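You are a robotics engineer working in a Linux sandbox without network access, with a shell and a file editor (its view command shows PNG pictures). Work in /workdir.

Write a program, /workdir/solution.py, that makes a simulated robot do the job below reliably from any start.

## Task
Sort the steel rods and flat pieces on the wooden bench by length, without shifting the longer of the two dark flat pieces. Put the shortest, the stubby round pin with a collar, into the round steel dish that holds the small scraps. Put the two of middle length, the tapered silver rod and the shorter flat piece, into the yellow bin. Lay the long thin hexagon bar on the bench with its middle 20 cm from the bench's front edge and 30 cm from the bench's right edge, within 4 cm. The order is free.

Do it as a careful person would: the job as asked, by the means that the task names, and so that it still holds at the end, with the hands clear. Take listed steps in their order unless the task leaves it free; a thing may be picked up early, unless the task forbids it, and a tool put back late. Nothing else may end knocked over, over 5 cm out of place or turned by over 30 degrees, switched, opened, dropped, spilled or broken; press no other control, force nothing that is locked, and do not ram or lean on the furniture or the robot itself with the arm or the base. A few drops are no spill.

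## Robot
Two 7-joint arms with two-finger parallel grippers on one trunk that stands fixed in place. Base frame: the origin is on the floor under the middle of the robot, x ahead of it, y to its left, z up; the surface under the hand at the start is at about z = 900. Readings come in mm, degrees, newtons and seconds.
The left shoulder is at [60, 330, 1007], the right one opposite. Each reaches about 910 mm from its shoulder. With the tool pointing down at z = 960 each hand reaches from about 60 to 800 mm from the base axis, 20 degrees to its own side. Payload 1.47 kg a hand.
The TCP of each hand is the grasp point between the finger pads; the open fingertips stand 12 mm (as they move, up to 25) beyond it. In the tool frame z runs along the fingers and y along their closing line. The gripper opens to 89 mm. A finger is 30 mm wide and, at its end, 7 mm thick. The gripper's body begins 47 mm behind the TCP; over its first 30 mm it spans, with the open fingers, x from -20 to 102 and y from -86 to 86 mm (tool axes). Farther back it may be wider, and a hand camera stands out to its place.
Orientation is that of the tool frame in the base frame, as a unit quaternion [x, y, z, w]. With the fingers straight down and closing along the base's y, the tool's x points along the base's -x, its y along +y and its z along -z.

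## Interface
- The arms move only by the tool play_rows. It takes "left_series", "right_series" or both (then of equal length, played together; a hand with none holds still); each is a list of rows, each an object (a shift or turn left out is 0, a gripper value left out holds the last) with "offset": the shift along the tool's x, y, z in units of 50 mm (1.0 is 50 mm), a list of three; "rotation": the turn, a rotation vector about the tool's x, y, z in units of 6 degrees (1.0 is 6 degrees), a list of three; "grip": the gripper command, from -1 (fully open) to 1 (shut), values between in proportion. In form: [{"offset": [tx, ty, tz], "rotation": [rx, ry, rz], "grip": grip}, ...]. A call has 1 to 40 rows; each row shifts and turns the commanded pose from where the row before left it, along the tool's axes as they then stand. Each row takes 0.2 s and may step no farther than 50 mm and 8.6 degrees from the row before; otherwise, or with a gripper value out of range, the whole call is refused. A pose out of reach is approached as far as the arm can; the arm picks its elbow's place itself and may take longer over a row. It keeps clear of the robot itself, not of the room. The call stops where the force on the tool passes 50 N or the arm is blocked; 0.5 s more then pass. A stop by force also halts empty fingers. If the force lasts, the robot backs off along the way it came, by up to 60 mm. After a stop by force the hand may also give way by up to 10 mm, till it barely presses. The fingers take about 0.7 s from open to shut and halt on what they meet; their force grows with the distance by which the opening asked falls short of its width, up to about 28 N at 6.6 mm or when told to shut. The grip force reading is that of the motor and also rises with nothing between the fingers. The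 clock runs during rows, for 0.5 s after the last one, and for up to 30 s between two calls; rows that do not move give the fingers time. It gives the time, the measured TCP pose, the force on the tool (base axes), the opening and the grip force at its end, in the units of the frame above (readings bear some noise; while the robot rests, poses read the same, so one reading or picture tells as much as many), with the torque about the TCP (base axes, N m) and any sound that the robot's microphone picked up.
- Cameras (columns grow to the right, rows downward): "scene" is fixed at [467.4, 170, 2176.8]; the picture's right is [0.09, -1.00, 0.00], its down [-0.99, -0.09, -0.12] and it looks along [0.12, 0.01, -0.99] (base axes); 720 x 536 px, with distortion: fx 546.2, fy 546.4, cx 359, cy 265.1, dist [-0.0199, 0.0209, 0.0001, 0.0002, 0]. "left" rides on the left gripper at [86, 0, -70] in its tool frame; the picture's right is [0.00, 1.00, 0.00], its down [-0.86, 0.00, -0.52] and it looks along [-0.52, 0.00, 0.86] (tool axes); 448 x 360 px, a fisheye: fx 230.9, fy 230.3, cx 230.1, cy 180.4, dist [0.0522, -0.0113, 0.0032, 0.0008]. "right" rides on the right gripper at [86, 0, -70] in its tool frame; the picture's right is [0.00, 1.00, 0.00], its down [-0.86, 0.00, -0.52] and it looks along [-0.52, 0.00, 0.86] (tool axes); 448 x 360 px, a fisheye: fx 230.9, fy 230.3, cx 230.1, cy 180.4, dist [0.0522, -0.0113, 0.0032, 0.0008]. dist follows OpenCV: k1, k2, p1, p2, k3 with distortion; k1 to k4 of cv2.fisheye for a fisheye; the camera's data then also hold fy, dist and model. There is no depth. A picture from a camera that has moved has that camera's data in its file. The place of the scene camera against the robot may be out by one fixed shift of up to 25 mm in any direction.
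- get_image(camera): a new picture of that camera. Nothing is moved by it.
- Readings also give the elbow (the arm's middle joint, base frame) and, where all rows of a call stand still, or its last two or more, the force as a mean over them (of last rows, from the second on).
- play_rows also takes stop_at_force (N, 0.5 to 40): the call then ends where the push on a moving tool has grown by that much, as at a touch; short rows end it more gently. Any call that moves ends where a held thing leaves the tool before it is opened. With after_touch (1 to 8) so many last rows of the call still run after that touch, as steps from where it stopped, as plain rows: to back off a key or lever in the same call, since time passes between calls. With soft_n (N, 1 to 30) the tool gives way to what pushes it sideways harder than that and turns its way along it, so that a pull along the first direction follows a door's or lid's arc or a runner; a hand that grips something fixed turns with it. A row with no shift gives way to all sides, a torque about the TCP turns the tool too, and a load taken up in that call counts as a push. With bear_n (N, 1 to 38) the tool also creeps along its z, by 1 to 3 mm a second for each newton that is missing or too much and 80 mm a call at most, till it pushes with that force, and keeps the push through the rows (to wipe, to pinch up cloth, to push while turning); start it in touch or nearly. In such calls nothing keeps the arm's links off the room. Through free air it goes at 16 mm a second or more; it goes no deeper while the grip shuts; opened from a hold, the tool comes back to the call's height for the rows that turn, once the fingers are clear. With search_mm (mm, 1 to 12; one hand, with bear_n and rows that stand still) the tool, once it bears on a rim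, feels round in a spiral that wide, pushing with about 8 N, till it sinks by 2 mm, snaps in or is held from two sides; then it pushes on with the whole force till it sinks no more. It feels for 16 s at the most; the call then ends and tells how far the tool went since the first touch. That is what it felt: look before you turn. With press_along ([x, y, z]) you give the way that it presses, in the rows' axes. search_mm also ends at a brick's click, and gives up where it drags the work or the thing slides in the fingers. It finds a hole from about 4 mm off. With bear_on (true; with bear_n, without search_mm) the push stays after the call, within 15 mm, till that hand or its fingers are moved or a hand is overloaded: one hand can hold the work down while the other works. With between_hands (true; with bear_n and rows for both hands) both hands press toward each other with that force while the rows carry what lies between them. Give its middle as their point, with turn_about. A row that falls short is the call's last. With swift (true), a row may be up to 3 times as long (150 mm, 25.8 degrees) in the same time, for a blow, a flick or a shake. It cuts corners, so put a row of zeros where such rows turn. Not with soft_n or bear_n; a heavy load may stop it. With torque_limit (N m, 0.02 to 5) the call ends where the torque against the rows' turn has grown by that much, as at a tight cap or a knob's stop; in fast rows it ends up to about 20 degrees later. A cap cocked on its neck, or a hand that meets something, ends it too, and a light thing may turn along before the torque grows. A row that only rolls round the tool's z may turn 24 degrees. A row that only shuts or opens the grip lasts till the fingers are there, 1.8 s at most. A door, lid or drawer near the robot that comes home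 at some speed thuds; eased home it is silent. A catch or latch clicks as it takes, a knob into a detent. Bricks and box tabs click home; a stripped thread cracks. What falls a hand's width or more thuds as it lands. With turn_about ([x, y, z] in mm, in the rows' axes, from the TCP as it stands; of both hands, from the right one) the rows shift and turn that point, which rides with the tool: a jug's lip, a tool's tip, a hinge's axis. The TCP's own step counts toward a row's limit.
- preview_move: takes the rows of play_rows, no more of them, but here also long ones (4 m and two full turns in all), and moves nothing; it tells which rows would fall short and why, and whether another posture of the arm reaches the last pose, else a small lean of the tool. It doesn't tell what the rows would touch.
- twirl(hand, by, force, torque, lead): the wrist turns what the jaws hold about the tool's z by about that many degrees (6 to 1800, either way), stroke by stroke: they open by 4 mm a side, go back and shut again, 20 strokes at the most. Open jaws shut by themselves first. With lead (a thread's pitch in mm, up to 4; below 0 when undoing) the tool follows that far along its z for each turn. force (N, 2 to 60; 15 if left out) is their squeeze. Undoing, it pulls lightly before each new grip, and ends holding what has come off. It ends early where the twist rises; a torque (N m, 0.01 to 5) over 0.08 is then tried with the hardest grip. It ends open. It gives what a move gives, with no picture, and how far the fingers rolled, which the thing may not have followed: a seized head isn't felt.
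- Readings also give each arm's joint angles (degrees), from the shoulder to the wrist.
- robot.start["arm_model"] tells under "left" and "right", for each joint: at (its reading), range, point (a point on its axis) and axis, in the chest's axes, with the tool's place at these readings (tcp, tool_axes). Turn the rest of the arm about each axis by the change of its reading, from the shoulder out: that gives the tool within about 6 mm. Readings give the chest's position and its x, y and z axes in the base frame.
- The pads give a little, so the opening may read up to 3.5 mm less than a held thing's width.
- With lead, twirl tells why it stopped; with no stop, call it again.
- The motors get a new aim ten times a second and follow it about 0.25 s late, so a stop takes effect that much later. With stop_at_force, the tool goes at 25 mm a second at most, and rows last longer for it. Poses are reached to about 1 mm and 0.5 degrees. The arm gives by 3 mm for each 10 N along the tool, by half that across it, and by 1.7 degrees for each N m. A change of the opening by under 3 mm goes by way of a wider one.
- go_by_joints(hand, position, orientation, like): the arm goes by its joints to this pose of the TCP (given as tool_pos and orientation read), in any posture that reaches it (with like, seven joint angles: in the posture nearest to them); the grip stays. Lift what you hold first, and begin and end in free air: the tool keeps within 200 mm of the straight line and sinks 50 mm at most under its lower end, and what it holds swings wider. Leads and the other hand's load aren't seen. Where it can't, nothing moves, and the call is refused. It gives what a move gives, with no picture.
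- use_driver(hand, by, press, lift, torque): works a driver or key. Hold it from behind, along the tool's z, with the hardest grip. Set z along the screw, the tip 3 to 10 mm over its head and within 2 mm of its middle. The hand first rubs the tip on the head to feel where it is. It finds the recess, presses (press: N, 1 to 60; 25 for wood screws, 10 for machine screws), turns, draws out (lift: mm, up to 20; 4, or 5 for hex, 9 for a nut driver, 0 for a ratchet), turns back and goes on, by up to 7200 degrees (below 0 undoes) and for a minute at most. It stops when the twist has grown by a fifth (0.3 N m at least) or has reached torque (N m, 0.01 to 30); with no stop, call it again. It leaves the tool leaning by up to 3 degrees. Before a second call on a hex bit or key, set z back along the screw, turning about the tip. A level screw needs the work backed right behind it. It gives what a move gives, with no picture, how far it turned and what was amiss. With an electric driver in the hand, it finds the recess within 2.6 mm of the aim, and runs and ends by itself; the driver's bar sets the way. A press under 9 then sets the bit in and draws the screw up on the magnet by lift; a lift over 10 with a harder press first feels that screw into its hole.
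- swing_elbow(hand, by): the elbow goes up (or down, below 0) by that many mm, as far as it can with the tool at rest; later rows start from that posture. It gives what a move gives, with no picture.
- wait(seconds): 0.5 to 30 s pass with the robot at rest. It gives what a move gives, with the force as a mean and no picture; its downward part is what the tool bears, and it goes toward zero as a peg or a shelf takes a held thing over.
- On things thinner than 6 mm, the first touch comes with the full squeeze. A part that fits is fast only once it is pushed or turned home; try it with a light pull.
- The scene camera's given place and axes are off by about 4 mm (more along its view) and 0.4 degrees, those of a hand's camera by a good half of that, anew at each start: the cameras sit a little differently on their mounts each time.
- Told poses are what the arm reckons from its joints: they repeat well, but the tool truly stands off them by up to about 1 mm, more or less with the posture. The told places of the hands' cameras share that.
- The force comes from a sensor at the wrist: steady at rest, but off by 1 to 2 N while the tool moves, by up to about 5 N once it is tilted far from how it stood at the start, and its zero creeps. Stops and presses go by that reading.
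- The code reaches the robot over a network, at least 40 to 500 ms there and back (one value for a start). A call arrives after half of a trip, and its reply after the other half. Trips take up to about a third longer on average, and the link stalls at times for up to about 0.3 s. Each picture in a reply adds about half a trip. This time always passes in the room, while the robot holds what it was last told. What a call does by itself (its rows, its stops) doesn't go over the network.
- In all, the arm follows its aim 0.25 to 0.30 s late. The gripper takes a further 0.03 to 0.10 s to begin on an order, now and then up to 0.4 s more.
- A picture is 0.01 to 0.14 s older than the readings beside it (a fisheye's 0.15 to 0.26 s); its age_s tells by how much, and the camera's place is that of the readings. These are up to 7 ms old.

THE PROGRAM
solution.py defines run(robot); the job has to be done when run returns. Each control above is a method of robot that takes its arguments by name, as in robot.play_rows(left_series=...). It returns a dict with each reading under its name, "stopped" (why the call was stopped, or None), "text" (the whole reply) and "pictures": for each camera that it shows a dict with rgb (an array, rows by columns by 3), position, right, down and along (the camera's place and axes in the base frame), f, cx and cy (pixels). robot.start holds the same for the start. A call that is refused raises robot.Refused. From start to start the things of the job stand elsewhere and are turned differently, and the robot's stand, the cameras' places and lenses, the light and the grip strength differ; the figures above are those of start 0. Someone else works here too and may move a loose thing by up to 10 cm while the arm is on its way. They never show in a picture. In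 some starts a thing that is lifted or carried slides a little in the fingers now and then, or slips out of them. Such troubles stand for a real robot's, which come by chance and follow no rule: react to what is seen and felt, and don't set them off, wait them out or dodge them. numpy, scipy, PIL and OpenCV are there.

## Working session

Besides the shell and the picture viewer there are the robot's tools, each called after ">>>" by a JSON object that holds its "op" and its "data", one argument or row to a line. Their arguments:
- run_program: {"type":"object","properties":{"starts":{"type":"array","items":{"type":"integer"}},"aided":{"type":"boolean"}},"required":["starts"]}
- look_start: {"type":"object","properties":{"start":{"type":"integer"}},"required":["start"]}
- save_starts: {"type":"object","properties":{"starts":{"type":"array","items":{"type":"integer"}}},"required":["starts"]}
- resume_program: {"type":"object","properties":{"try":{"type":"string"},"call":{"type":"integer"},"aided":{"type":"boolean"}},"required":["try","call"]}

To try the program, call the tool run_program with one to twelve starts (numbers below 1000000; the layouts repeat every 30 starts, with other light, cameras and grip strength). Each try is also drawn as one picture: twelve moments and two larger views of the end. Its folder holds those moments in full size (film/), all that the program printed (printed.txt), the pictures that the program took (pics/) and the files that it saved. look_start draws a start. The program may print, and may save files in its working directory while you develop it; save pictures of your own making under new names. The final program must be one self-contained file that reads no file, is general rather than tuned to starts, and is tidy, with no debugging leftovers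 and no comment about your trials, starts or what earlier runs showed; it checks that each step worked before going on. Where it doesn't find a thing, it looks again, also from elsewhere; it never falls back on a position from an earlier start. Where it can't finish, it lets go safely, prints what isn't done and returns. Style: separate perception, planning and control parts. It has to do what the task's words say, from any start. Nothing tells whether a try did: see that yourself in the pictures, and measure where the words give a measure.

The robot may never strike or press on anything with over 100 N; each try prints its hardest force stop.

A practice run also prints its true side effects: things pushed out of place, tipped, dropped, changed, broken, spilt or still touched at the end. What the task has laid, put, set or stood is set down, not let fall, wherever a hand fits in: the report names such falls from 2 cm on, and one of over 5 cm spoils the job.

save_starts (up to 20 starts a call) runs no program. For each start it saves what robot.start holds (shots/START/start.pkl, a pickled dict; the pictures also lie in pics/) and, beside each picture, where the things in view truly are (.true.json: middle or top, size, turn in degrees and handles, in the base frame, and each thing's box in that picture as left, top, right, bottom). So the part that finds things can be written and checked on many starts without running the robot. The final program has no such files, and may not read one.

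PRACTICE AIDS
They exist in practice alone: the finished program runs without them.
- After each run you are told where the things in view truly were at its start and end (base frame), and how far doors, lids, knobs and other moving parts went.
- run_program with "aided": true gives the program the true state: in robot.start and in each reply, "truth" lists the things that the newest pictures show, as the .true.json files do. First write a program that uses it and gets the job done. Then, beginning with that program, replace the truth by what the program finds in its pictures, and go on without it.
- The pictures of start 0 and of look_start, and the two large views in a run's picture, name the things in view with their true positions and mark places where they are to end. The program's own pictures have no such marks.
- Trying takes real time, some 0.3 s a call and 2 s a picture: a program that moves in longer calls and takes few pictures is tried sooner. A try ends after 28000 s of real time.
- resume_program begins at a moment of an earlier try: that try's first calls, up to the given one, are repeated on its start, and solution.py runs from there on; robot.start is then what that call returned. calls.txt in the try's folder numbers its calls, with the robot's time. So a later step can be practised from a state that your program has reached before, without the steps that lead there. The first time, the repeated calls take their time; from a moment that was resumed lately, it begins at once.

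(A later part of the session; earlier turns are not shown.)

```bash
cd /workdir && cat src/p1_perception.py | head -420
```

```text
# ======================================================================================
# Perception
# ======================================================================================

def loft(rings, sides, axis=2):
    """Corners of a body whose sections, at (place, radius), are regular polygons."""
    angles = np.linspace(0, 2 * np.pi, sides, endpoint=False)
    corners = [(r * np.sin(a), r * np.cos(a), place) for place, r in rings for a in angles]
    return np.roll(corners, axis - 2, axis=1)


def slab(xs, ys, zs):
    return np.array(list(product(xs, ys, zs)), float)


def hand_parts(opening):
    """Corners of the parts of a gripper that its camera sees, the two fingertips first."""
    tip, pad = fingertip(opening) - 2.3, opening / 2
    parts = [slab((-15, 15), (pad, pad + 7), (tip - 34, tip)),
             slab((-14, 14), (pad, pad + 11), (tip - 44, tip - 15)),
             np.vstack([slab((-14, 14), (pad + 2, pad + 16), (tip - 48, tip - 36)),
                        slab((-10, 10), (20, 54 + 0.41 * opening), (-55, -38 - 0.2 * opening))])]
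    return [part * (1, sign, 1) for part in parts for sign in (1, -1)] + [slab((-30, 21), (-50, 50), (-70, -47))]


def blur(image, sigma):
    return cv2.GaussianBlur(image, (0, 0), sigma)


def sample(image, pixels):
    """Values of an image at a list or a grid of pixel places."""
    places = pixels.reshape(len(pixels), -1, 2).astype(np.float32)
    return cv2.remap(image, places, None, cv2.INTER_LINEAR).reshape(pixels.shape[:-1] + image.shape[2:])


class Outline:
    """The visible form of a thing: convex parts, and points along their edges. The first part
    of a hollow thing hides nothing."""

    def __init__(self, *parts, spacing=4.0, hollow=False):
        self.parts, self.hollow = parts, hollow
        hulls = [ConvexHull(part) for part in parts]
        self.faces = [np.unique(hull.equations.round(5), axis=0) for hull in hulls[hollow:]]
        edges = []
        for hull in hulls:
            for face, neighbours in enumerate(hull.neighbors):
                for other in neighbours[neighbours > face]:
                    normals = hull.equations[[face, other], :3]
                    if normals[0] @ normals[1] < 0.9999:
                        a, b = hull.points[np.intersect1d(*hull.simplices[[face, other]])]
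                        count = int(np.linalg.norm(b - a) / spacing) + 1
                        edges += [(a + (i + 0.5) / count * (b - a), (b - a) / count, *normals)
                                  for i in range(count)]
        self.points, self.steps, self.left, self.right = np.swapaxes(edges, 0, 1)
        self.sharp = (self.left * self.right).sum(axis=1) < 0.7
        self.middle = (self.points.min(axis=0) + self.points.max(axis=0)) / 2
        self.radius = np.linalg.norm(self.points - self.middle, axis=1).max() + 2

    def hides(self, eye, points):
        """Which points lie behind or within the thing; all is given in its own frame."""
        hidden = np.zeros(len(points), bool)
        near_by = np.linalg.norm(np.cross(unit(points - eye), self.middle - eye), axis=1) < self.radius
        for faces in self.faces if near_by.any() else ():
            near = faces[:, :3] @ eye + faces[:, 3] + 0.2
            far = points[near_by] @ faces[:, :3].T + faces[:, 3] + 0.2
            crossing = near / (near - far + 1e-12)
            enter = np.where(near > 0, np.where(far > 0, 2.0, crossing), 0.0).max(axis=1)
            hidden[near_by] |= enter < np.where((near <= 0) & (far > 0), crossing, 1.0).min(axis=1)
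        return hidden

    def edges(self, eye):
        """Points, steps and weights of the edges that show from a place in the thing's own frame.
        A crease counts less than a silhouette."""
        left, right = ((unit(eye - self.points) * normals).sum(axis=1) for normals in (self.left, self.right))
        weights = np.where(left * right < 0, 1.0, self.sharp * np.clip(np.minimum(left, right), 0, 0.4))
        shown = np.flatnonzero(weights)
        if len(self.parts) > 1:
            shown = shown[~self.hides(eye, self.points[shown])]
        return self.points[shown], self.steps[shown], weights[shown]


OUTLINES = {
    PIN: Outline(loft([(0, 22), (8, 22), (12, 12.5)], 20), loft([(10, 12.5), (90, 12.5)], 20),
                 loft([(88, 18), (103, 18), (107, 11), (109, 2)], 20)),
    ROD: Outline(loft([(-90, 15.5), (-20, 15.5)], 6, axis=0), loft([(-21, 6.6), (90, 5.4)], 12, axis=0)),
    SHORT_FLAT: Outline(slab((-110, 110), (-14.6, 14.6), (-5, 5))),
    LONG_FLAT: Outline(slab((-150, 150), (-22.5, 22.5), (-4, 4))),
    HEX_BAR: Outline(loft([(-180, 11), (180, 11)], 6, axis=0)),
    DISH: Outline(loft([(0, 62), (DISH_RIM, 75)], 32), loft([(DISH_FLOOR - 1, 60), (DISH_FLOOR, 62)], 32),
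                  hollow=True),
    BIN: Outline(*(slab((-113, 115), (70 * side, 73 * side), (0, BIN_RIM)) for side in (1, -1)),
                 *(slab((112, 117), (62.5 * side, 72 * side), (1, BIN_RIM)) for side in (1, -1)),
                 slab((-113, -110), (-73, 73), (0, BIN_RIM)), slab((113, 117), (-72, 72), (0, 69)),
                 slab((-112, 115), (-72, 72), (0.5, 1.5)), spacing=6.0),
}

# How a thing may rest on the bench, and how it is then looked for from above: its pose before it
# is turned and shifted, the span of turns that differ, the heights at which groups of its parts
# show, the play of the fit (three shifts, three turns), and other poses that look much the same.
Posture = namedtuple("Posture", "rest span levels play variants")
LYING, STANDING = (20, 20, 6, 0, 4, 10), (20, 20, 0, 0, 0, 0)


def propped(half_length):
    """With either end resting on something."""
    return [shift(0.36 * half_length * Z) @ turn(Y, slope) for slope in (-21, 21)]


POSTURES = {
    BIN: [Posture(np.eye(4), 180, [(BIN_RIM, [0, 1])], (30, 30, 1, 0, 0, 15), [turn(Z, 180)])],
    LONG_FLAT: [Posture(shift(4 * Z), 180, [(8, [0])], (20, 20, 0, 0, 0, 10), [])],
    DISH: [Posture(np.eye(4), 1, [(DISH_RIM, [0]), (DISH_FLOOR, [1])], STANDING, [])],
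    HEX_BAR: [Posture(shift(9.5 * Z), 180, [(14, [0])], LYING, [])],
    SHORT_FLAT: [Posture(shift(5 * Z), 180, [(14, [0])], LYING, propped(110))],
    ROD: [Posture(shift(14 * Z), 360, [(14, [0]), (14, [1])], LYING, propped(90))],
    PIN: [Posture(np.eye(4), 1, [(103, [2]), (8, [0])], STANDING, [shift(DISH_FLOOR * Z)]),
          Posture(shift(20 * Z) @ turn(Y, 92) @ shift(-55 * Z), 360, [(22, [0]), (22, [1]), (22, [2])], LYING,
                  propped(60))],
}


class View:
    """A picture of a hand's camera, in the measures that set steel and yellow apart from wood."""

    def __init__(self, picture, side, tool, width):
        self.side, self.tool, self.width = side, tool, width
        self.eye = self.told_eye = np.array(picture["position"], float)
        self.axes = unit(np.array([picture[key] for key in ("right", "down", "along")], float))
        self.focal = np.array([picture["f"], picture["fy"]])
        self.centre = np.array([picture["cx"], picture["cy"]])
        self.lens = np.r_[picture["dist"][::-1], 1.0]
        rgb = picture["rgb"].astype(np.float32)
        red, green, blue = np.moveaxis(np.log(blur(rgb, 1.0) + 5), 2, 0)
        warmth = red - blue
        self.warmth = warmth - np.median(warmth[(warmth > 0.58) & (warmth < 1.0)])
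        light = np.log(blur(rgb[..., 1], 0.7) + 8)
        grey = np.where(self.warmth < -1.0, np.float32(-1), np.clip((-self.warmth - 0.06) / 0.18, 0, 1))
        yellow = np.clip((green - blue - 0.72) / 0.4, 0, 1)
        # Two measures in units of a clear edge, and how much the colour is that of the material;
        # below zero it is one that the material never shows.
        self.layers = {"steel": np.dstack([light / 0.3, np.minimum(self.warmth, 0.6) / 0.08, grey]),
                       "yellow": np.dstack([0 * light, yellow / 0.25, yellow])}
        self.open = np.ones(light.shape, np.float32)

    def pixels(self, points):
        seen = (points - self.eye) @ self.axes.T
        across = np.hypot(seen[..., 0], seen[..., 1]) + 1e-9
        angle = np.arctan2(across, seen[..., 2])
        stretch = angle * np.polyval(self.lens, np.minimum(angle, 1.6) ** 2) / across
        return self.centre + self.focal * seen[..., :2] * stretch[..., None]

    def without(self, solids, margin):
        """The open part of the picture, less some convex solids given by their corners."""
        mask = np.ones_like(self.open)
        for corners in solids:
            rays = unit(corners - self.eye)
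            middle = unit(rays.mean(axis=0))
            if middle @ self.axes[2] > 0:
                plane = (rays / np.maximum(rays @ middle, 0.05)[:, None]) @ self.axes[:2].T
                ring = corners[cv2.convexHull(plane.astype(np.float32), returnPoints=False)[:, 0]]
                border = np.linspace(ring, np.roll(ring, -1, axis=0), 12, axis=1).reshape(-1, 3)
                cv2.fillPoly(mask, [self.pixels(border).round().astype(np.int32)], 0.0)
        return self.open * cv2.erode(mask, np.ones((2 * margin + 1,) * 2))

    def adjust(self, error):
        """Take out the error of the camera's mount, and mask the hand and the picture's dark rim."""
        self.eye = self.told_eye - self.tool[:3, :3] @ error
        inner = np.zeros_like(self.open)
        cv2.circle(inner, np.round(self.centre).astype(int), round(1.08 * self.focal[0]), 1.0, -1)
        self.open = np.pad(inner[4:-4, 4:-4], 4)
        self.open = self.without([carry(self.tool, part) for part in hand_parts(self.width)], 3)


def middle_of(name, pose):
    return carry(pose, OUTLINES[name].middle[None])[0]


def posture_of(name, pose):
    return POSTURES[name][0 if pose[2, 2] > 0.9 else -1]


def pivot_of(name, pose):
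    """A level frame in the middle of a thing, with x along it."""
    return shift(middle_of(name, pose)) @ turn(Z, bearing(long_axis(name, pose)))


def settled(name, pose):
    """A piece that is seen nearly flat on the bench, or sunk into it, lies flat on it."""
    posture, pivot = posture_of(name, pose), pivot_of(name, pose)
    flat = shift((*pivot[:2, 3], BENCH_Z)) @ turn(Z, bearing(pivot[:3, 0])) @ posture.rest
    nearly = pose[2, 3] - flat[2, 3] < 5 and apart(flat, pose)[1] < 3
    return flat if posture.play == LYING and nearly else pose


def layer_of(name):
    return "yellow" if name == BIN else "steel"


def nudge(amounts):
    """The pose of a small shift and turn, given as six numbers."""
    pose = shift(amounts[:3])
    pose[:3, :3] = Rotation.from_rotvec(amounts[3:], degrees=True).as_matrix()
    return pose


import os
CRISP, UNIT = float(os.environ.get("CRISP", 1)), float(os.environ.get("UNIT", 0.7))


class Match:
    """The edges that a thing would show at a pose, and the contrast found across them."""

    STEP = 0.75     # pixels between the samples across an edge

    def __init__(self, outline, pose, views, others=(), layer="steel", reach=4.0):
        count = round(reach / self.STEP)
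        across = np.arange(-count - 6, count + 7) * self.STEP
        self.pose, self.offsets, self.seen = pose, across[6:-6], []
        tones, lengths = [np.zeros((0, len(across), 3))], [[]]
        for view in views:
            if not sample(view.open, view.pixels(carry(pose, outline.points[::12]))).any():
                continue
            points, steps, weights = outline.edges(local(pose, view.eye))
            points, steps = carry(pose, points), steps @ pose[:3, :3].T
            pixels = view.pixels(points)
            along = view.pixels(points + steps) - pixels
            normals = unit(along[:, ::-1] * (1, -1))
            shown = sample(view.open, pixels) > 0.5
            if layer == "yellow":       # a colour shows the silhouette only
                around = view.without([carry(pose, part) for part in outline.parts], 0)
                shown &= np.maximum(*(sample(around, pixels + side * normals) for side in (-1.5, 1.5))) > 0.5
            for other, where in others:
                shown[shown] = ~other.hides(local(where, view.eye), local(where, points[shown]))
            if shown.any():
                points, pixels, normals = points[shown], pixels[shown], normals[shown]
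                tones.append(sample(view.layers[layer], pixels[:, None] + across[:, None] * normals[:, None]))
                lengths.append(weights[shown] * np.linalg.norm(along[shown], axis=1))
                self.seen.append((view, points, pixels, normals))
        tones, self.lengths = np.vstack(tones), np.concatenate(lengths)
        contrast = np.linalg.norm(tones[:, 4:, :2] - tones[:, :-4, :2], axis=2)
        peaked = (contrast / (ndimage.maximum_filter1d(contrast, 7, axis=1) + 1e-6))[:, 4:-4] ** 4
        # The soft edge of a shadow has as much contrast just beside it.
        crisp = np.clip(contrast[:, 4:-4] - CRISP * np.minimum(contrast[:, :-8], contrast[:, 8:]), 0, None) / UNIT
        plausible = np.minimum(tones[:, 8:-4, 2], tones[:, 4:-8, 2]) > -0.5
        self.evidence = plausible * peaked * crisp ** 2 / (1 + crisp ** 2)
        self.length = self.lengths.sum()
        in_place = self.evidence[:, np.abs(self.offsets) < 1.0].max(axis=1)
        self.support = in_place @ self.lengths / (self.length + 1e-6)

    def correction(self, pivot, play, done):
        """The small move about a pivot that lays the edges best on the contrast. Play is the
        usual size of each of its six parts, of which some is already done."""
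        moves = np.array([pivot @ nudge(amounts) @ inverse(pivot) for amounts in 0.1 * np.eye(6)])
        rates = 10 * np.vstack([((view.pixels(carry(moves, points)) - pixels) * normals).sum(axis=2).T
                                for view, points, pixels, normals in self.seen])
        stiffness, amounts = 1 / (np.square(play) + 1e-6), np.zeros(6)
        for spread in np.geomspace(self.offsets[-1] / 2, 1.0, 8):
            likely = self.evidence * np.exp(-0.5 * ((self.offsets - (rates @ amounts)[:, None]) / spread) ** 2)
            total = likely.sum(axis=1) + 1e-9
            weights = total / (total + 0.5) * self.lengths / (40 * spread)
            amounts = np.linalg.solve(rates.T @ (weights[:, None] * rates) + np.diag(stiffness),
                                      rates.T @ (weights * (likely @ self.offsets) / total) - stiffness * done)
        return amounts


def fit(outline, pose, pivot, play, views, others=(), layer="steel", reaches=(9, 5, 4)):
    """Move a pose, within its play about a pivot, until the outline lies on the edges seen."""
    held, done = inverse(pivot) @ pose, np.zeros(6)
    for reach in reaches:
        match = Match(outline, pivot @ nudge(done) @ held, views, others, layer, reach)
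        if not match.seen:
            return match
        done += match.correction(pivot @ nudge(done), play, done)
    return Match(outline, pivot @ nudge(done) @ held, views, others, layer)


def edge_field(tones):
    """Edges of an image as vectors at twice their angle, so that their sense does not count."""
    dx, dy = (np.atleast_3d(cv2.Sobel(tones, cv2.CV_32F, *order) / 4) for order in ((1, 0), (0, 1)))
    field = np.dstack([(dx * dx - dy * dy).sum(axis=2), (2 * dx * dy).sum(axis=2)])
    return field / (1 + np.linalg.norm(field, axis=2, keepdims=True))


class Chart:
    """Views laid onto level planes over a patch of the bench, to search it as from above."""

    CELL = 3.0

    def __init__(self, views, low, high):
        self.views = views
        xs, ys = (np.arange(a, b, self.CELL) for a, b in zip(low[:2], high[:2]))
        self.places = np.dstack([*np.meshgrid(xs, ys), np.full((len(ys), len(xs)), BENCH_Z)])

    def level(self, height, layer, masks):
        """Edge field and colour at a height, as the mean of the views, where their masks are open."""
        total = np.zeros(self.places.shape[:2] + (4,), np.float32)
        points = self.places + height * Z
        for view, mask in zip(self.views, masks):
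            pixels = view.pixels(points)
            tones = sample(view.layers[layer], pixels)
            weights = unit(view.eye - points)[..., 2:] ** 3 * (sample(mask, pixels) > 0.5)[..., None]
            total += weights * np.dstack([edge_field(tones[..., :2]), tones[..., 2:].clip(0), np.ones_like(weights)])
        total[..., 2] -= 0.3 * total[..., 3]
        return total[..., :3] / (total[..., 3:] + 0.15)

    def stencil(self, corners, size):
        """What the chart shows of a convex part: its edge field, and colour within but not around."""
        inside = np.zeros((3 * size, 3 * size), np.float32)
        outline = cv2.convexHull((corners[:, :2] * 3 / self.CELL + 3 * (size // 2) + 1).round().astype(np.int32))
        inside = cv2.resize(cv2.fillConvexPoly(inside, outline, 1.0), (size, size), interpolation=cv2.INTER_AREA)
        return np.dstack([edge_field(2 * blur(inside, 0.8)), 2 * (inside - blur(inside, 3.0))])

    def guesses(self, name, posture, masks, count):
        """The likeliest places and turns of a thing, as poses on the bench top."""
        outline = OUTLINES[name]
        levels = {height: self.level(height, layer_of(name), masks) for height, _ in posture.levels}
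        size = 2 * int(np.linalg.norm(carry(posture.rest, outline.points)[:, :2], axis=1).max() / self.CELL + 8) + 1
        yaws, scores = np.arange(0, posture.span, 540 / outline.radius), []
        for yaw in yaws:
            stencils = dict.fromkeys(levels, 0)
            for height, chosen in posture.levels:
                corners = carry(turn(Z, yaw) @ posture.rest, np.vstack([outline.parts[i] for i in chosen]))
                stencils[height] = stencils[height] + self.stencil(corners, size)
            scores.append(sum(cv2.matchTemplate(np.pad(levels[height], ((size // 2,) * 2,) * 2 + ((0, 0),)),
                                                stencils[height], cv2.TM_CCORR) for height in levels))
        scores = np.array(scores)
        peaks = np.argwhere(scores == ndimage.maximum_filter(scores, (7, 9, 9), mode="wrap"))
        peaks = peaks[np.argsort(-scores[tuple(peaks.T)])[:count]]
        return [shift(self.places[row, column]) @ turn(Z, yaws[i]) for i, row, column in peaks]


class Sight:
    """Keeps the layout up to date from the pictures of the hands' cameras."""

    FINGERTIPS = Outline(*hand_parts(FULL_OPENING)[:2], spacing=1.5)
    SURE = 0.48         # least support for a thing to count as seen
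    CHANCE = 0.40       # support that edges of other things may give
    FAMILIAR = 0.06     # support that is added for a thing where it last was

    def __init__(self, layout):
        self.layout = layout
        self.mount_errors = {"left": [], "right": []}

    def view(self, picture, side, tool, width):
        """Prepare a picture. Where it shows the open fingers, they tell how its camera sits."""
        view, errors = View(picture, side, tool, width), self.mount_errors[side]
        if width > FULL_OPENING - 1.5:
            match = fit(self.FINGERTIPS, tool, tool, (3, 3, 3, 0, 0, 0), [view], reaches=(12, 6, 4))
            errors.append(local(tool, match.pose[:3, 3]))
        self.adjust([view])
        return view

    def adjust(self, views):
        for view in views:
            view.adjust(np.median(self.mount_errors[view.side] or [np.zeros(3)], axis=0))

    def find_bench(self, views):
        """The front and the right edge are the innermost long lines on these sides."""
        def innermost(places, strengths):
            last = np.flatnonzero(strengths >= max(0.5 * strengths.max(), 0.25))
            return places[last[-1]] - 1.5 * Chart.CELL if len(last) else None

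        chart = Chart(views, (60, -1000), (850, 600))
        lines = chart.level(0, "steel", [view.open for view in views])[..., 0]
        xs, ys = chart.places[0, :, 0], chart.places[:, 0, 1]
        front = innermost(xs[xs < 550], np.median(lines[ys > -500][:, xs < 550], axis=0))
        if front is None:
            return False
        along = (xs > front + 10) & (xs < front + 320)
        right = innermost(ys[ys < -480], -lines[ys < -480][:, along].mean(axis=1))
        if right is not None:
            self.layout.corner = np.array([front, right, BENCH_Z])
        return right is not None

    def known(self, but=None):
        return [(OUTLINES[name], pose) for name, pose in self.layout.poses.items() if name != but]

    def hiding(self, name, view, load):
        """What may hide a thing in a view: the others, and what the hand holds."""
        return self.known(but=name) + ([] if load is None else [(OUTLINES[load.name], view.tool @ load.hold)])

    def merit(self, match):
        return (match.support - self.CHANCE) * match.length

    def possible(self, name, pose):
        """Whether a thing could be there: over the bench, and not within another one."""
        shape = SHAPES[name]
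        core = carry(pose, (shape.skin() + np.roll(shape.skin(), 2, axis=0)) / 2)
        x, y, _ = middle_of(name, pose) - self.layout.corner
        overlaps = [SHAPES[other].distance(local(where, core)) < -1
                    for other, where in self.layout.poses.items() if other not in (name, BIN, DISH)]
        return 0 < x < BENCH_DEPTH and y > 0 and np.any(overlaps or [[False]], axis=0).mean() < 0.2

    def perches(self, name):
        """Poses of the rod lying along a flat piece, where a chart would not show it."""
        flats = [flat for flat in (SHORT_FLAT, LONG_FLAT) if name == ROD and flat in self.layout.poses]
        return [self.layout.poses[flat] @ shift((along, 0, SHAPES[flat].high[2] + SHAPES[ROD].high[2])) @ turn(Z, facing)
                for flat, along, facing in product(flats, (-20, 0, 20), (0, 180))]

    def locate(self, name, chart, load=None):
        """Look for a thing on a chart and where it last was; note where it is, or forget it."""
        outline, layer, others = OUTLINES[name], layer_of(name), self.hiding(name, chart.views[-1], load)
        solids = [carry(pose, part) for other, pose in others if not other.hollow for part in other.parts]
        masks = [view.without(solids, 2) for view in chart.views]
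        starts = [(place @ variant @ posture.rest, place, posture.play, 0.0) for posture in POSTURES[name]
                  for rank, place in enumerate(chart.guesses(name, posture, masks, 8))
                  for variant in [np.eye(4)] + posture.variants * (rank < 4)]
        starts += [(perch, perch, (20, 10, 0, 0, 0, 10), 0.0) for perch in self.perches(name)]
        before = self.layout.poses.pop(name, None)
        if before is not None:
            play = np.multiply(posture_of(name, before).play, 0.5)
            starts.append((before, pivot_of(name, before), play, self.FAMILIAR))
        found = []
        for pose, pivot, play, favour in starts:
            reaches = (22, 9, 4) if name == BIN else (9, 5, 4)
            match = fit(outline, pose, pivot, play, chart.views, others, layer, reaches)
            possible = pose is before or self.possible(name, match.pose)
            if possible and match.support + favour > self.SURE and match.length > 150:
                found.append((self.merit(match) + favour * match.length, match))
        if found:
```

```bash
cd /workdir && sed -n 420,500p src/p1_perception.py; cat src/p3_control.py
```

```text
        if found:
            self.layout.poses[name] = settled(name, max(found, key=lambda entry: entry[0])[1].pose)
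        return bool(found)

    def survey(self, views):
        """Find all things anew."""
        self.adjust(views)
        chart = Chart(views, self.layout.corner - 10, self.layout.corner + (BENCH_DEPTH - 8, BENCH_LENGTH, 0))
        for name in POSTURES:
            self.locate(name, chart)
        self.map_clutter(views)

    def follow(self, view, name, load):
        """Find the bin or the dish anew, within some way of where it last was."""
        place, reach = self.layout.poses[name][:3, 3], OUTLINES[name].radius + 110
        return self.locate(name, Chart([view], place - reach, place + reach), load)

    def confirm(self, view, name):
        """Whether a piece still is where it was rather than along or beside that place; if so,
        a close view tells its place more exactly."""
        before = self.layout.poses[name]
        pivot, found = pivot_of(name, before), []
        offsets = [x * X for x in range(-98, 99, 14)] + [y * Y for y in (-30, -20, -10, -4, 4, 10, 20, 30)]
        for offset in offsets:
            start = pivot @ shift(offset)
            match = fit(OUTLINES[name], start @ inverse(pivot) @ before, start, (4, 5, 0.7, 0, 0.3, 3), [view],
                        self.known(but=name), reaches=(12, 6, 4))
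            distance, angle = apart(match.pose, before)
            familiar = distance < 9 and angle < 4
            found.append((self.merit(match) + familiar * self.FAMILIAR * match.length - distance / 2, familiar, match))
        _, familiar, match = max(found, key=lambda entry: entry[0])
        still = familiar and match.support > self.CHANCE and match.length > 200
        if still:
            self.layout.poses[name] = match.pose
        return still

    def in_hand(self, view, load):
        """How the load sits now: it may have slid down or along, and swung between the pads."""
        name = load.name
        pads = shift((0, 0, 12.0 if name == PIN else load.hold[2, 3]))
        along = long_axis(name, load.hold) * (1, 0, 1)
        slides, swings = (range(-36, 13, 6), range(-24, 25, 6)) if name == PIN else (range(-24, 25, 8), (-8, 0, 8))
        play = (3, 1, 3, 1, 3, 1) if name == PIN else (3, 1, 3, 1, 1, 1)
        best, best_merit = load.hold, 0.0
        for slide, swing in product(slides, swings):
            hold = pads @ turn(Y, swing) @ inverse(pads) @ shift(slide * along) @ load.hold
            match = fit(OUTLINES[name], view.tool @ hold, view.tool @ pads, play, [view], reaches=(14, 6, 4))
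            hold = inverse(view.tool) @ match.pose
            distance, angle = apart(hold, load.hold)
            merit = self.merit(match) - (1 if name == PIN else 4) * distance - 2 * angle
            if merit > best_merit:
                best, best_merit = hold, merit
        return load._replace(hold=best)

    def map_clutter(self, views):
        """Whatever else stands on the bench fills the space where no view shows bare wood."""
        cell, origin = 10.0, self.layout.corner
        points = origin + cell * np.moveaxis(np.indices((66, 150, 27)), 0, -1)
        bare, strange = np.zeros((2, *points.shape[:3]), bool)
        solids = [carry(pose, part) for outline, pose in self.known() for part in outline.parts]
        for view in views:
            pixels = view.pixels(points)
            shown = sample(view.without(solids, 3), pixels) > 0.5
            wooden = np.abs(sample(blur(view.warmth, 1.5), pixels)) < 0.15
            bare |= shown & wooden
            strange |= shown & ~wooden
        filled = strange & ~bare
        footprints = ndimage.binary_opening(filled[:, :, :3].all(axis=2) & (points[..., 0, 0] < origin[0] + 620), np.ones((3, 3)))
        filled &= ndimage.binary_dilation(footprints, iterations=2)[..., None] & (points[..., 2] < BENCH_Z + 155)
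        distances = ndimage.distance_transform_edt(~filled) * cell - cell / 2 if filled.any() else None
        self.layout.clutter = None if distances is None else (origin, cell, distances)
# ======================================================================================
# Control
# ======================================================================================

ROW_MM, ROW_DEGREES, ROWS_PER_CALL = 50.0, 6.0, 40
GRIP_TOLERANCE = 5.5


class Setback(Exception):
    """A step did not work out; the job has to look again and try anew."""


class Hand:
    """One arm with its gripper and camera."""

    def __init__(self, robot, side):
        self.robot, self.side = robot, side
        self.opening, self.load = FULL_OPENING, None
        self.read(robot.start)
        self.aim = self.pose
        self.tare()

    def read(self, reply):
        self.pose = shift(reply[f"{self.side}_tool_pos"])
        self.pose[:3, :3] = Rotation.from_quat(reply[f"{self.side}_orientation"]).as_matrix()
        self.joints = np.array(reply[f"{self.side}_joint angles"], float)
        self.width = reply[f"{self.side}_width"]
        self.wrench = np.r_[reply[f"{self.side}_ft_force"], reply[f"{self.side}_torque"]]

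    def tare(self):
        self.zero = self.wrench

    def weight(self):
        return self.zero[2] - self.wrench[2]

    def lever(self):
        """Where the felt weight acts, as a level offset from the TCP."""
        torque = self.wrench[3:] - self.zero[3:]
        return 1000 * np.array([torque[1], -torque[0]]) / max(self.weight(), 1.0)

    def arrived(self, reply, aim):
        """Take in the reply to a move and tell whether the hand is where it was sent."""
        self.read(reply)
        distance, angle = apart(self.pose, aim)
        there = reply["stopped"] is None and distance < 6 and angle < 3
        self.aim = aim if there else self.pose
        if self.load is not None and (not there or self.weight() < PIECES[self.load.name].weight / 2):
            self.read(self.robot.wait(seconds=0.5))
        if self.load is not None and not self.holds():
            raise Setback(f"the {self.load.name} has slipped from the fingers")
        return there

    def holds(self):
        return self.load is not None and abs(self.width - self.load.width) < GRIP_TOLERANCE

    def picture(self):
        return self.robot.get_image(camera=self.side)["pictures"][self.side]

    def grip(self, opening):
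        if opening != self.opening:
            self.opening = opening
            command = float(np.clip(1 - 2 * opening / FULL_OPENING, -1, 1))
            self.read(self.robot.play_rows(**{f"{self.side}_series": [{"grip": command}]}))

    def waypoints(self, poses, pace, spin):
        """Evenly spaced poses along a path, at most pace mm and spin degrees apart."""
        path = [self.aim, *poses]
        lengths = [max(np.divide(apart(a, b), (pace, spin))) + 1e-6 for a, b in zip(path, path[1:])]
        marks = np.cumsum([0.0] + lengths)
        if marks[-1] < 0.01:
            return []
        places = np.interp(np.linspace(0, marks[-1], int(np.ceil(marks[-1])) + 1)[1:], marks, range(len(path)))
        starts = np.minimum(places.astype(int), len(path) - 2)
        return [between(path[i], path[i + 1], place - i) for i, place in zip(starts, places)]

    def play(self, waypoints, **options):
        """Go through the waypoints in one call; False if it was stopped on the way."""
        rows = []
        for before, after in zip([self.aim, *waypoints], waypoints):
            step = inverse(before) @ after
            twist = Rotation.from_matrix(step[:3, :3]).as_rotvec(degrees=True)
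            rows.append({"offset": (step[:3, 3] / ROW_MM).tolist(), "rotation": (twist / ROW_DEGREES).tolist()})
        return self.arrived(self.robot.play_rows(**{f"{self.side}_series": rows}, **options), waypoints[-1])

    def move(self, poses, pace=20.0, spin=4.0):
        """Follow a path that is known to be free."""
        waypoints = self.waypoints(poses, pace, spin)
        for first in range(0, len(waypoints), ROWS_PER_CALL):
            if not self.play(waypoints[first:first + ROWS_PER_CALL]):
                raise Setback(f"the {self.side} arm was stopped on its way")

    def feel(self, poses, force, pace=5.0, spin=2.0):
        """Follow a path slowly; True if it ended early at a touch."""
        waypoints = self.waypoints(poses, pace, spin)
        return not all(self.play(waypoints[first:first + ROWS_PER_CALL], stop_at_force=force)
                       for first in range(0, len(waypoints), ROWS_PER_CALL))

    def swing(self, pose, joints):
        """Go by the joints to a pose in open air, into the given posture."""
        orientation = Rotation.from_matrix(pose[:3, :3]).as_quat().tolist()
        try:
            reply = self.robot.go_by_joints(hand=self.side, position=pose[:3, 3].tolist(),
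                                            orientation=orientation, like=joints.tolist())
        except self.robot.Refused:
            return self.move([pose], pace=30.0, spin=6.0)
        if not self.arrived(reply, pose):
            raise Setback(f"the {self.side} arm was stopped on its way")

    def follow(self, route):
        """Travel along a route in short stretches, each ending with the elbow up. A load is
        carried by rows, which are gentler and stop at once if it slips."""
        pace = 40.0 if self.load is None else 20.0
        self.move(route.out, pace)
        for part in np.array_split(range(len(route.joints)), len(route.joints) // 16 + 1):
            pose, joints = route.across[part[-1]], route.joints[part[-1]]
            if self.load is not None or close(pose, self.aim):
                self.move(route.across[part], pace)
            if not close(pose, self.aim) or abs(self.joints[2]) > 12:
                self.swing(pose, joints)
        self.move(route.into, pace)
```

```bash
cd /workdir && cat src/p2_plan.py
```

```text
# ======================================================================================
# Planning
# ======================================================================================

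WANTED_ROOM = np.array([8.0, 15.0, 20.0, 35.0, 8.0])    # by group of spheres
TRAVEL_ROOM, EDGE_ROOM, LIFT = 30.0, 100.0, 40.0
SIDES = {"left": 1, "right": -1}
GOALS = {PIN: DISH, SHORT_FLAT: BIN, ROD: BIN, HEX_BAR: None}
NUDGE_LEAN, NUDGE_BACK, NUDGE_OUT = 8.0, 7.0, 4.0

Load = namedtuple("Load", "name hold width")            # hold: the piece's pose in the tool frame
Grasp = namedtuple("Grasp", "hover tool opening load cost")
Placing = namedtuple("Placing", "path opening way_out cost")    # path: from hovering to resting
Route = namedtuple("Route", "out across joints into")   # straight out, across by the joints, straight in
Plan = namedtuple("Plan", "side grasp final cost")      # final: goal, not a stop on the way


def close(a, b):
    distance, angle = apart(a, b)
    return distance < 14 and angle < 7


def detour(pose, near):
    if near is None or close(pose, near):
        return 0.0
    return 0.8 + apart(pose, near)[1] / 300


def rest_pose(side):
    return tool_pose((270, 560 * SIDES[side], 1220), 40 * SIDES[side], 10)


def survey_row(x, height, tilt, variant):
    """Tool poses that hold the cameras over a line along the bench, each turned halfway from
    ahead to outward. The variants stand a little apart."""
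    dx, dy = ((0, 0), (-35, 50), (-15, -50))[variant % 3]
    row = []
    for side, y in (("left", 150), ("left", 460), ("right", -150), ("right", -450)):
        eye = np.array([x + dx, y + dy, BENCH_Z + height])
        heading = bearing(eye - 330 * SIDES[side] * Y) / 2
        row.append((side, tool_pose(eye, heading, tilt) @ shift(-CAMERA_MOUNT)))
    return row


class Arm:
    """Joint model of one arm. It works with the elbow up, the third joint at zero."""

    LINK_RADII = np.array([60, 60, 60, 62, 60, 52, 46, 44, 48, 48], float)

    def __init__(self, start, side):
        model = start["arm_model"][side]
        chest = shift(start["chest position"])
        chest[:3, :3] = np.array(start["chest axes"]).T
        self.reference = np.array(model["at"])
        self.points = carry(chest, np.array(model["point"]))
        self.axes = unit(np.array(model["axis"]) @ chest[:3, :3].T)
        tool = shift(model["tcp"])
        tool[:3, :3] = Rotation.from_matrix(np.array(model["tool_axes"]).T).as_matrix()
        self.tool = chest @ tool
        self.shoulder = self.points[0]
        self.sense = np.sign(self.axes[0, 2])

    def chain(self, joints):
        """Tool poses, joint points and joint axes for rows of joint angles."""
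        moved = np.tile(np.eye(4), (len(joints), 1, 1))
        points, axes = [], []
        for point, axis, angle in zip(self.points, self.axes, np.radians(joints - self.reference).T):
            points.append(moved[:, :3, :3] @ point + moved[:, :3, 3])
            axes.append(moved[:, :3, :3] @ axis)
            cross = np.cross(np.eye(3), axis)
            step = np.tile(np.eye(4), (len(joints), 1, 1))
            step[:, :3, :3] += (np.sin(angle)[:, None, None] * cross
                                + (1 - np.cos(angle))[:, None, None] * (cross @ cross))
            step[:, :3, 3] = point - step[:, :3, :3] @ point
            moved = moved @ step
        return moved @ self.tool, np.stack(points, axis=1), np.stack(axes, axis=1)

    def solve(self, tools):
        """Joint angles for tool poses, and whether each is reached well within the limits."""
        azimuth = bearing(tools[:, :3, 3] - 245 * tools[:, :3, 2] - self.shoulder)
        joints = np.tile([0.0, 10, 0, 85, 0, 60, 0], (len(tools), 1))
        joints[:, 0] = self.sense * azimuth
        joints[:, 6] = -self.sense * wrapped(bearing(tools[:, :3, 1]) + 90 - azimuth)
        free, busy = [0, 1, 3, 4, 5, 6], np.arange(len(tools))
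        for _ in range(25):
            reached, points, axes = self.chain(joints[busy])
            twist = Rotation.from_matrix(tools[busy, :3, :3] @ reached[:, :3, :3].transpose(0, 2, 1))
            error = np.hstack([tools[busy, :3, 3] - reached[:, :3, 3], 200 * twist.as_rotvec()])
            columns = np.dstack([np.cross(axes, reached[:, None, :3, 3] - points), 200 * axes])[:, free]
            step = np.linalg.solve(columns @ columns.transpose(0, 2, 1) + 9 * np.eye(6),
                                   columns @ error[..., None])[..., 0]
            step = np.degrees(step) / np.maximum(1, np.abs(step).max(axis=1, keepdims=True) / 0.4)
            joints[np.ix_(busy, free)] += step
            busy = busy[np.linalg.norm(error, axis=1) > 0.1]
            if not len(busy):
                break
        joints[:, 6] = wrapped(joints[:, 6])
        good = np.all((joints > [-130, -100, -1, 36, -85, -15, -160])
                      & (joints < [130, 95, 1, 165, 85, 165, 160]), axis=1)
        good[busy] = False
        return joints, good

    def links(self, joints):
        """Centres of the spheres that cover the arm from the shoulder to the wrist."""
        tools, points, _ = self.chain(joints)
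        shoulder, upper, elbow, wrist = (points[:, i] for i in (1, 2, 3, 4))
        behind = tools[:, :3, 3] - 235 * tools[:, :3, 2]
        centres = [shoulder + share * (upper - shoulder) for share in (0.3, 0.6, 0.9)]
        centres += [elbow + share * (wrist - elbow) for share in (0, 0.2, 0.4, 0.6, 0.8, 1)]
        return np.stack(centres + [(wrist + behind) / 2], axis=1)


class Planner:
    """Chooses grasps, placings and routes that keep the arms clear of the layout."""

    def __init__(self, arms, layout):
        self.arms, self.layout = arms, layout
        self.failed = []        # tool poses of grasps that did not work

    # ---- clearance -------------------------------------------------------------------

    def room(self, side, tools, joints, opening, load=None, without=(), touching=False):
        """Clearance of each group of spheres at each pose; touching frees fingers and load
        from the bench top."""
        spheres = hand_spheres(opening)
        if load is not None:
            skin = carry(load.hold, SHAPES[load.name].skin())
            spheres = np.vstack([spheres, np.c_[skin, np.zeros(len(skin)), np.full(len(skin), LOAD)]])
            without = (load.name, *without)
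        arm = self.arms[side]
        centres = np.hstack([carry(tools, spheres[:, :3]), arm.links(joints)])
        radii = np.r_[spheres[:, 3], arm.LINK_RADII]
        groups = np.r_[spheres[:, 4], np.full(len(arm.LINK_RADII), LINKS)]
        height = centres[..., 2] - BENCH_Z
        if touching:
            height[:, (groups == FINGERS) | (groups == LOAD)] = np.inf
        gaps = np.minimum(self.layout.distance(centres, without, horizon=100.0), height) - radii
        return np.stack([gaps[:, groups == group].min(axis=1, initial=99.0) for group in range(5)], axis=1)

    def rate(self, side, paths, opening, load=None, without=()):
        """Cost of each of several equally long tool paths; infinite if it cannot be done."""
        paths = np.asarray(paths)
        count, length = paths.shape[:2]
        joints, good = self.arms[side].solve(paths.reshape(-1, 4, 4))
        joints = joints.reshape(count, length, 7)
        good = good.reshape(count, length).all(axis=1) & (np.ptp(joints[..., 6], axis=1) < 90)
        costs = np.full(count, np.inf)
        if good.any():
            joints = joints[good]
            room = self.room(side, paths[good].reshape(-1, 4, 4), joints.reshape(-1, 7),
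                             opening, load, without, touching=True)
            room = room.reshape(-1, length, 5).min(axis=1)
            strain = np.stack([(55 - joints[..., 3]) / 19, (np.abs(joints[..., 4]) - 25) / 40,
                               (18 - joints[..., 5]) / 18, (np.abs(joints[..., 6]) - 135) / 25],
                              axis=-1).max(axis=1)
            cost = 4 * (np.clip(1 - room / WANTED_ROOM, 0, None) ** 2).sum(axis=1)
            cost += (np.clip(strain, 0, None) ** 2).sum(axis=1)
            costs[good] = np.where(room.min(axis=1) > 0, cost, np.inf)
        return costs

    # ---- viewpoints ------------------------------------------------------------------

    def close_views(self, place):
        """Up to three clear tool poses, well apart, from which a camera sees a place closely."""
        options = []
        for side, arm in self.arms.items():
            outward = bearing(place - arm.shoulder)
            tools = [shift((*place[:2], BENCH_Z + height)) @ turn(Z, outward + swing) @ shift(-back * X)
                     @ tool_pose((0, 0, 0), 0, 23 + np.degrees(np.arctan2(back, height))) @ shift(-CAMERA_MOUNT)
                     for swing, back, height in product((0, -30, 30), (0, 80, 160, 240), (270, 330))]
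            for tool, cost in zip(tools, self.rate(side, [[tool] for tool in tools], FULL_OPENING)):
                eye = carry(tool, CAMERA_MOUNT[None])[0]
                options.append((cost + np.linalg.norm(eye - place) / 200, side, tool, eye))
        chosen = []
        for cost, side, tool, eye in sorted(options, key=lambda option: option[0]):
            if cost < 3 and all(np.linalg.norm((eye - other)[:2]) > 70 for _, _, other in chosen):
                chosen.append((side, tool, eye))
        return [(side, tool) for side, tool, _ in chosen[:3]]

    # ---- grasps ----------------------------------------------------------------------

    def standing_pin_grasps(self, side):
        """Round the shaft, under the head, or by the head itself, from any side."""
        foot = self.layout.poses[PIN][:3, 3]
        outward = bearing(foot - self.arms[side].shoulder)
        styles = [(tilt, (tilt - 65) / 2, height, 25.0, 0.0)
                  for tilt, height in product((40, 45, 50, 55, 60, 65), (43, 55))]
        styles += [(tilt, -5 * np.sin(np.radians(tilt)), 95 + 5 * np.cos(np.radians(tilt)), 36.0, 1.0)
                   for tilt in (0, 20, 35, 45, 55, 62)]
        for tilt, ahead, height, width, cost in styles:
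            relative = tool_pose((ahead, 0, height), 0, tilt)
            for swing in (0, -12, 12, -25, 25, -40, 40, -55, 55) + (-90, 90) * (tilt == 0):
                tool = shift(foot) @ turn(Z, outward + swing) @ relative
                for hover in (tool @ shift(-80 * Z), shift(75 * Z) @ tool @ shift(-25 * Z)):
                    yield Grasp(hover, tool, 58.0, Load(PIN, inverse(relative), width),
                                cost + (swing / 60) ** 2)

    def lying_grasps(self, name):
        """From above, across the piece, near its centre of mass; the tool may lean along it."""
        pose, piece = self.layout.poses[name], PIECES[name]
        axis = pose[:3, 2] if name == PIN else pose[:3, 0]
        centre = carry(pose, piece.centre[None])[0]
        if name == PIN:
            styles = [(1, tilt, offset, 0.0) for tilt, offset in ((-30, -3), (-38, -6), (-45, -8))]
            styles += [(flip, 0, -5, 0.5) for flip in (1, -1)]
        else:
            offsets = {SHORT_FLAT: (13, -13), ROD: (0, -8), HEX_BAR: (0,)}[name]
            styles = [(flip, tilt, offset, (tilt / 22) ** 2)
                      for flip, tilt, offset in product((1, -1), (0, 7, -7, 14, -14, 22, -22), offsets)]
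        under = {PIN: 16.0, SHORT_FLAT: 10.0, ROD: 11.0, HEX_BAR: 9.0}[name]
        for (flip, tilt, offset, cost), (gap, shallow) in product(styles, ((13.0, 0), (7.0, 0), (7.0, 5))):
            point = centre + offset * axis
            lean = np.radians(abs(tilt))
            lowest = max(point[2] - under, BENCH_Z + 1.5) + shallow
            height = lowest + fingertip(piece.width) * np.cos(lean) + FINGER_HALF_WIDTH * np.sin(lean)
            tool = tool_pose(point, bearing(flip * axis), tilt)
            tool = tool @ shift(-Z * (height - point[2]) / np.cos(lean))
            if name == SHORT_FLAT and flip * offset < 0:
                cost += 1.5     # the end under the camera would be out of its view
            if name == ROD:
                cost += 0.3 * (flip < 0) + 0.2 * (offset != 0)
            hover = shift(65 * Z) @ tool
            yield Grasp(hover, tool, piece.width + 2 * gap,
                        Load(name, inverse(tool) @ pose, piece.width), cost + shallow / 2)

    def grasps(self, side, name, near=None):
        """The possible grasps of a piece where it lies, the best first; those that start near
        a given pose are favoured."""
        standing = name == PIN and self.layout.poses[PIN][2, 2] > 0.7
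        options = list(self.standing_pin_grasps(side) if standing else self.lying_grasps(name))
        rated = []
        for opening in {grasp.opening for grasp in options}:
            batch = [grasp for grasp in options if grasp.opening == opening]
            paths = [[*line(grasp.hover, grasp.tool, 4), shift(LIFT * Z) @ grasp.tool] for grasp in batch]
            for grasp, cost in zip(batch, self.rate(side, paths, opening)):
                if np.isfinite(cost):
                    cost += detour(grasp.hover, near) + 1.5 * sum(close(grasp.tool, tool) for tool in self.failed)
                    rated.append(grasp._replace(cost=grasp.cost + cost))
        return sorted(rated, key=lambda grasp: grasp.cost)

    # ---- placings --------------------------------------------------------------------

    def bin_paths(self, load):
        """Poses of a piece on its way into the bin. The flat piece is nearly as long as the
        bin, so it goes in one end first and is levelled inside."""
        frame = self.layout.poses[BIN]
        other = ROD if load.name == SHORT_FLAT else SHORT_FLAT
        floor = BIN_FLOOR + self.layout.inside(other, BIN) * 2 * SHAPES[other].high[2]
        end, half = SHAPES[load.name].high[[0, 2]]
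        for facing in (0, 180):
            if load.name == ROD:
                for along in (0, -8, 8):
                    heights = np.r_[np.linspace(BIN_RIM + 22, floor + 22, 4), floor] + half
                    yield [frame @ shift((along, 0, z)) @ turn(Z, facing) for z in heights], abs(along) / 40
                continue
            for sense, slope in product((-1, 1), (20, 14)):
                foot = shift((-sense * end, 0, half)) @ turn(Z, facing)
                stages = [(BIN_RIM + 20, 15, slope), (BIN_RIM - 25, 14, slope), (floor + 55, 6, slope),
                          (floor + 16, 1.5, slope), (floor + 12, 1.5, slope / 2), (floor + 12, 2, 0), (floor, 2, 0)]
                path = []
                for z, gap, angle in stages:
                    gap += 2 * half * np.sin(np.radians(angle))
                    corner = shift((sense * (BIN_INNER_END - gap), 0, z)) @ turn(Y, sense * angle)
                    path.append(frame @ corner @ foot)
                yield path, 0.4 * (sense > 0) + 0.5 * (slope < 20)

    def upright_pin(self, side, load, foot, swing):
        """Pose of the held pin standing at a place, with the tool pointing outward."""
        fingers = load.hold[2, :3] + 0.01 * load.hold[0, :3]
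        return shift(foot) @ turn(Z, bearing(foot - self.arms[side].shoulder) + swing - bearing(fingers))

    def dish_paths(self, side, load):
        """Poses of the pin on its way into the dish: in low from the front, because of the shelf."""
        foot = self.layout.poses[DISH][:3, 3] + DISH_FLOOR * Z
        over = DISH_RIM - DISH_FLOOR + 10
        for swing in (0, -8, 8, -16, 16, -25, 25):
            rest = self.upright_pin(side, load, foot, swing)
            inward = -unit((rest @ inverse(load.hold))[:3, 2] * (1, 1, 0))
            stages = ((115, over + 5), (75, over), (34, over), (15, 21), (0, 18), (0, 0))
            yield [shift(back * inward + up * Z) @ rest for back, up in stages], (swing / 25) ** 2

    def nudges(self, side, load, resting):
        """Tool poses and strokes, as far as they can be done: the pin, leaning a little, goes out
        from the middle of the dish and pushes scraps aside with the low edge of its collar."""
        foot = (resting @ load.hold)[:3, 3]
        lean_of_tool = np.hypot(resting[0, 2], resting[1, 2])
        nudges = []
        for ahead, aside in np.array([(1, 1), (-1, -1), (1, -1), (-1, 1)]) * NUDGE_LEAN / np.sqrt(2):
            tool = resting @ turn(Y, -ahead) @ turn(Z, aside / max(lean_of_tool, 0.4))
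            pin = tool @ load.hold
            way = unit(pin[:3, 2] * (1, 1, 0))
            start = shift(foot - pin[:3, 3] - NUDGE_BACK * way + 3 * Z) @ tool
            nudges.append((start, (NUDGE_BACK + NUDGE_OUT) * way))
        paths = [[shift(16 * Z) @ start, shift(stroke) @ start] for start, stroke in nudges]
        costs = self.rate(side, paths, load.width, load)
        return [nudge for nudge, cost in zip(nudges, costs) if np.isfinite(cost)]

    def bench_paths(self, side, load, spots, near):
        """Poses of a piece that is set down on the bench top at one of the spots."""
        present = load.hold if near is None else near @ load.hold
        yaws = bearing(long_axis(load.name, present)) + np.arange(0, 360, 15 if len(spots) == 1 else 45)
        for spot, cost in spots:
            if load.name == PIN and abs(load.hold[2, 2]) > 0.2:
                rests = [self.upright_pin(side, load, spot, swing) for swing in (0, -25, 25)]
            elif load.name == PIN:
                rests = [shift(spot + 21 * Z) @ turn(Z, yaw) @ turn(Y, 90) @ shift(-55 * Z)
                         @ turn(Z, -bearing(load.hold[2, :3])) for yaw in yaws]
            else:
                rests = [shift(spot + SHAPES[load.name].high[2] * Z) @ turn(Z, yaw) for yaw in yaws]
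            for rest in rests:
                x, y, _ = (carry(rest, SHAPES[load.name].skin()) - self.layout.corner).T
                if x.min() > 10 and y.min() > 10:
                    yield [shift(z * Z) @ rest for z in (45, 12, 0)], cost + 0.3 * (x.min() < 40)

    def free_spots(self, load, near):
        """Open places of the bench top: right under the load, and where both arms reach."""
        grid = np.array([(x, y, BENCH_Z) for x in np.arange(self.layout.corner[0] + EDGE_ROOM, 720, 40)
                         for y in np.arange(-280, 330, 40)])
        room = self.layout.distance(grid + 10 * Z, without=(load.name,), horizon=150.0)
        reach = np.max([np.linalg.norm((grid - arm.shoulder)[:, :2], axis=1) for arm in self.arms.values()], axis=0)
        costs = (1 - room / 150) * 3 + np.clip(reach - 650, 0, None) / 60
        spots = []
        if near is not None:
            below = np.array([*carry(near @ load.hold, 55 * Z[None] * (load.name == PIN))[0, :2], BENCH_Z])
            costs += np.linalg.norm(grid - below, axis=1) / 200
            spots.append((below, 0.0))
        return spots + [(grid[i], costs[i]) for i in np.argsort(costs)[:24]]

    def ranked(self, side, load, options, near, without=()):
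        """The tool paths that can carry a load along the given paths, with costs, the best first."""
        options = [(np.array(path) @ inverse(load.hold), cost) for path, cost in options]
        costs = self.rate(side, [path for path, _ in options], load.width, load, without) if options else []
        options = [(path, cost + more + detour(path[0], near))
                   for (path, cost), more in zip(options, costs) if np.isfinite(more)]
        return sorted(options, key=lambda option: option[1])

    def on_bench(self, load, path, cost):
        """A placing on the bench top: the fingers open wide and leave the way they fit."""
        if load.name == PIN:
            return Placing(path, 58.0, [path[-1] @ shift(-80 * Z)], cost)
        return Placing(path, load.width + 20, [shift(65 * Z) @ path[-1]], cost)

    def placing(self, side, load, near=None):
        """The best way to put a held piece at its goal."""
        if load.name == HEX_BAR:
            options = self.bench_paths(side, load, [(self.layout.bar_place(), 0.0)], near)
        else:
            options = self.dish_paths(side, load) if load.name == PIN else self.bin_paths(load)
        without = [name for name in PIECES if self.layout.inside(name, BIN)]
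        for path, cost in self.ranked(side, load, options, near, without):
            if load.name == HEX_BAR:
                return self.on_bench(load, path, cost)
            if load.name == PIN:
                return Placing(path, 58.0, path[::-1], cost + 0.4 * (4 - len(self.nudges(side, load, path[-1]))))
            return Placing(path, load.width + 8, [shift((path[0, 2, 3] - path[-1, 2, 3]) * Z) @ path[-1]], cost)
        return None

    def stopover(self, side, load, near):
        """The best way to set a held piece down at a free spot, if possible at one from where
        it can then be taken to its goal."""
        options = self.ranked(side, load, self.bench_paths(side, load, self.free_spots(load, near), near), near)
        tried = []
        for path, cost in options:
            if len(tried) < 10 and not any(np.less(apart(path[-1], other), (60, 30)).all() for other in tried):
                tried.append(path[-1])
                self.layout.poses[load.name] = path[-1] @ load.hold
                onward = self.direct_plan(load.name, self.all_grasps(load.name, SIDES))
                del self.layout.poses[load.name]
                if onward is not None and onward.cost < 8:
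                    return self.on_bench(load, path, cost)
        return self.on_bench(load, *options[0]) if options else None

    # ---- plans -----------------------------------------------------------------------

    def all_grasps(self, name, sides, near=None):
        return {side: self.grasps(side, name, near) for side in sides}

    def direct_plan(self, name, grasps):
        """The best hand and grasp to take a piece to its goal."""
        best = None
        for side in grasps if GOALS[name] in (None, *self.layout.poses) else ():
            placings = {}
            for grasp in grasps[side]:
                if best is not None and grasp.cost >= best.cost:
                    break
                key = grasp.load.hold.round(2).tobytes()
                if key not in placings:
                    placings[key] = self.placing(side, grasp.load)
                if placings[key] and (best is None or grasp.cost + placings[key].cost < best.cost):
                    best = Plan(side, grasp, True, grasp.cost + placings[key].cost)
        return best

    def plan(self, name, sides=tuple(SIDES), near=None):
        """The best hand and grasp to take a piece to its goal, or else to a stopover."""
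        grasps = self.all_grasps(name, sides, near)
        firsts = [Plan(side, found[0], False, found[0].cost) for side, found in grasps.items() if found]
        return self.direct_plan(name, grasps) or min(firsts, key=lambda plan: plan.cost, default=None)

    # ---- routes ----------------------------------------------------------------------

    def off_the_edge(self, side, tool, load):
        """The way of a load from near the front edge to farther over the bench, as far as it is clear."""
        wanted = self.layout.corner[0] + EDGE_ROOM - (tool @ load.hold)[0, 3]
        for step in np.arange(wanted, 10, -15):
            path = line(tool, shift(step * X) @ tool, 5)
            if self.rate(side, [path], load.width, load)[0] < 0.5:
                return path[-1:]
        return []

    def exits(self, side, tool, opening, load):
        """Short straight ways up and inward from a pose: (length, room, poses, last joints)."""
        arm = self.arms[side]
        inward = unit((arm.shoulder - tool[:3, 3]) * (1, 1, 0))
        found = []
        for up, back in product((0, 35, 70, 120, 180), (0, 50, 130)):
            poses = line(tool, shift(up * Z + back * inward) @ tool, 6)
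            if back and load is not None and poses[-1, 0, 3] < self.layout.corner[0] + 40:
                continue        # a load stays over the bench
            joints, good = arm.solve(poses)
            if good[1:].all() or up + back == 0:
                room = self.room(side, poses, joints, opening, load).min(axis=1)
                found.append((np.hypot(up, back), room, poses, joints[-1]))
        return found

    def route(self, side, start, wrist, goal, opening, load=None):
        """A clear route between two tool poses. The wrist angle tells which way round the hand
        may turn."""
        arm = self.arms[side]
        if not arm.solve(goal[None])[1][0]:
            return None
        outs, ins = (self.exits(side, end, opening, load) for end in (start, goal))
        wanted = min(TRAVEL_ROOM, outs[0][1][0] - 2, ins[0][1][0] - 2)
        best, best_room = None, min(wanted, 4.0)
        for out, into in sorted(product(outs, ins), key=lambda pair: pair[0][0] + pair[1][0]):
            room = min(out[1].min(), into[1].min())
            if room <= best_room and room < wanted:
                continue
            first = out[3].copy()
            first[6] = wrist + wrapped(first[6] - wrist)
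            count = int(np.abs(into[3] - first).max() / 3) + 4
            joints = np.linspace(first, into[3], count)
            poses = arm.chain(joints)[0]
            poses[0], poses[-1] = out[2][-1], into[2][-1]
            across = self.room(side, poses, joints, opening, load).min(axis=1)
            away = np.minimum(*(np.linalg.norm(poses[:, :3, 3] - end[:3, 3], axis=1) for end in (start, goal)))
            shortfall = np.minimum(wanted + away / 5, TRAVEL_ROOM) - across
            room = min(room, wanted - shortfall.max())
            route = Route(out[2], poses, joints, into[2][::-1])
            if room >= wanted:
                return route
            if room > best_room:
                best, best_room = route, room
        return best
```

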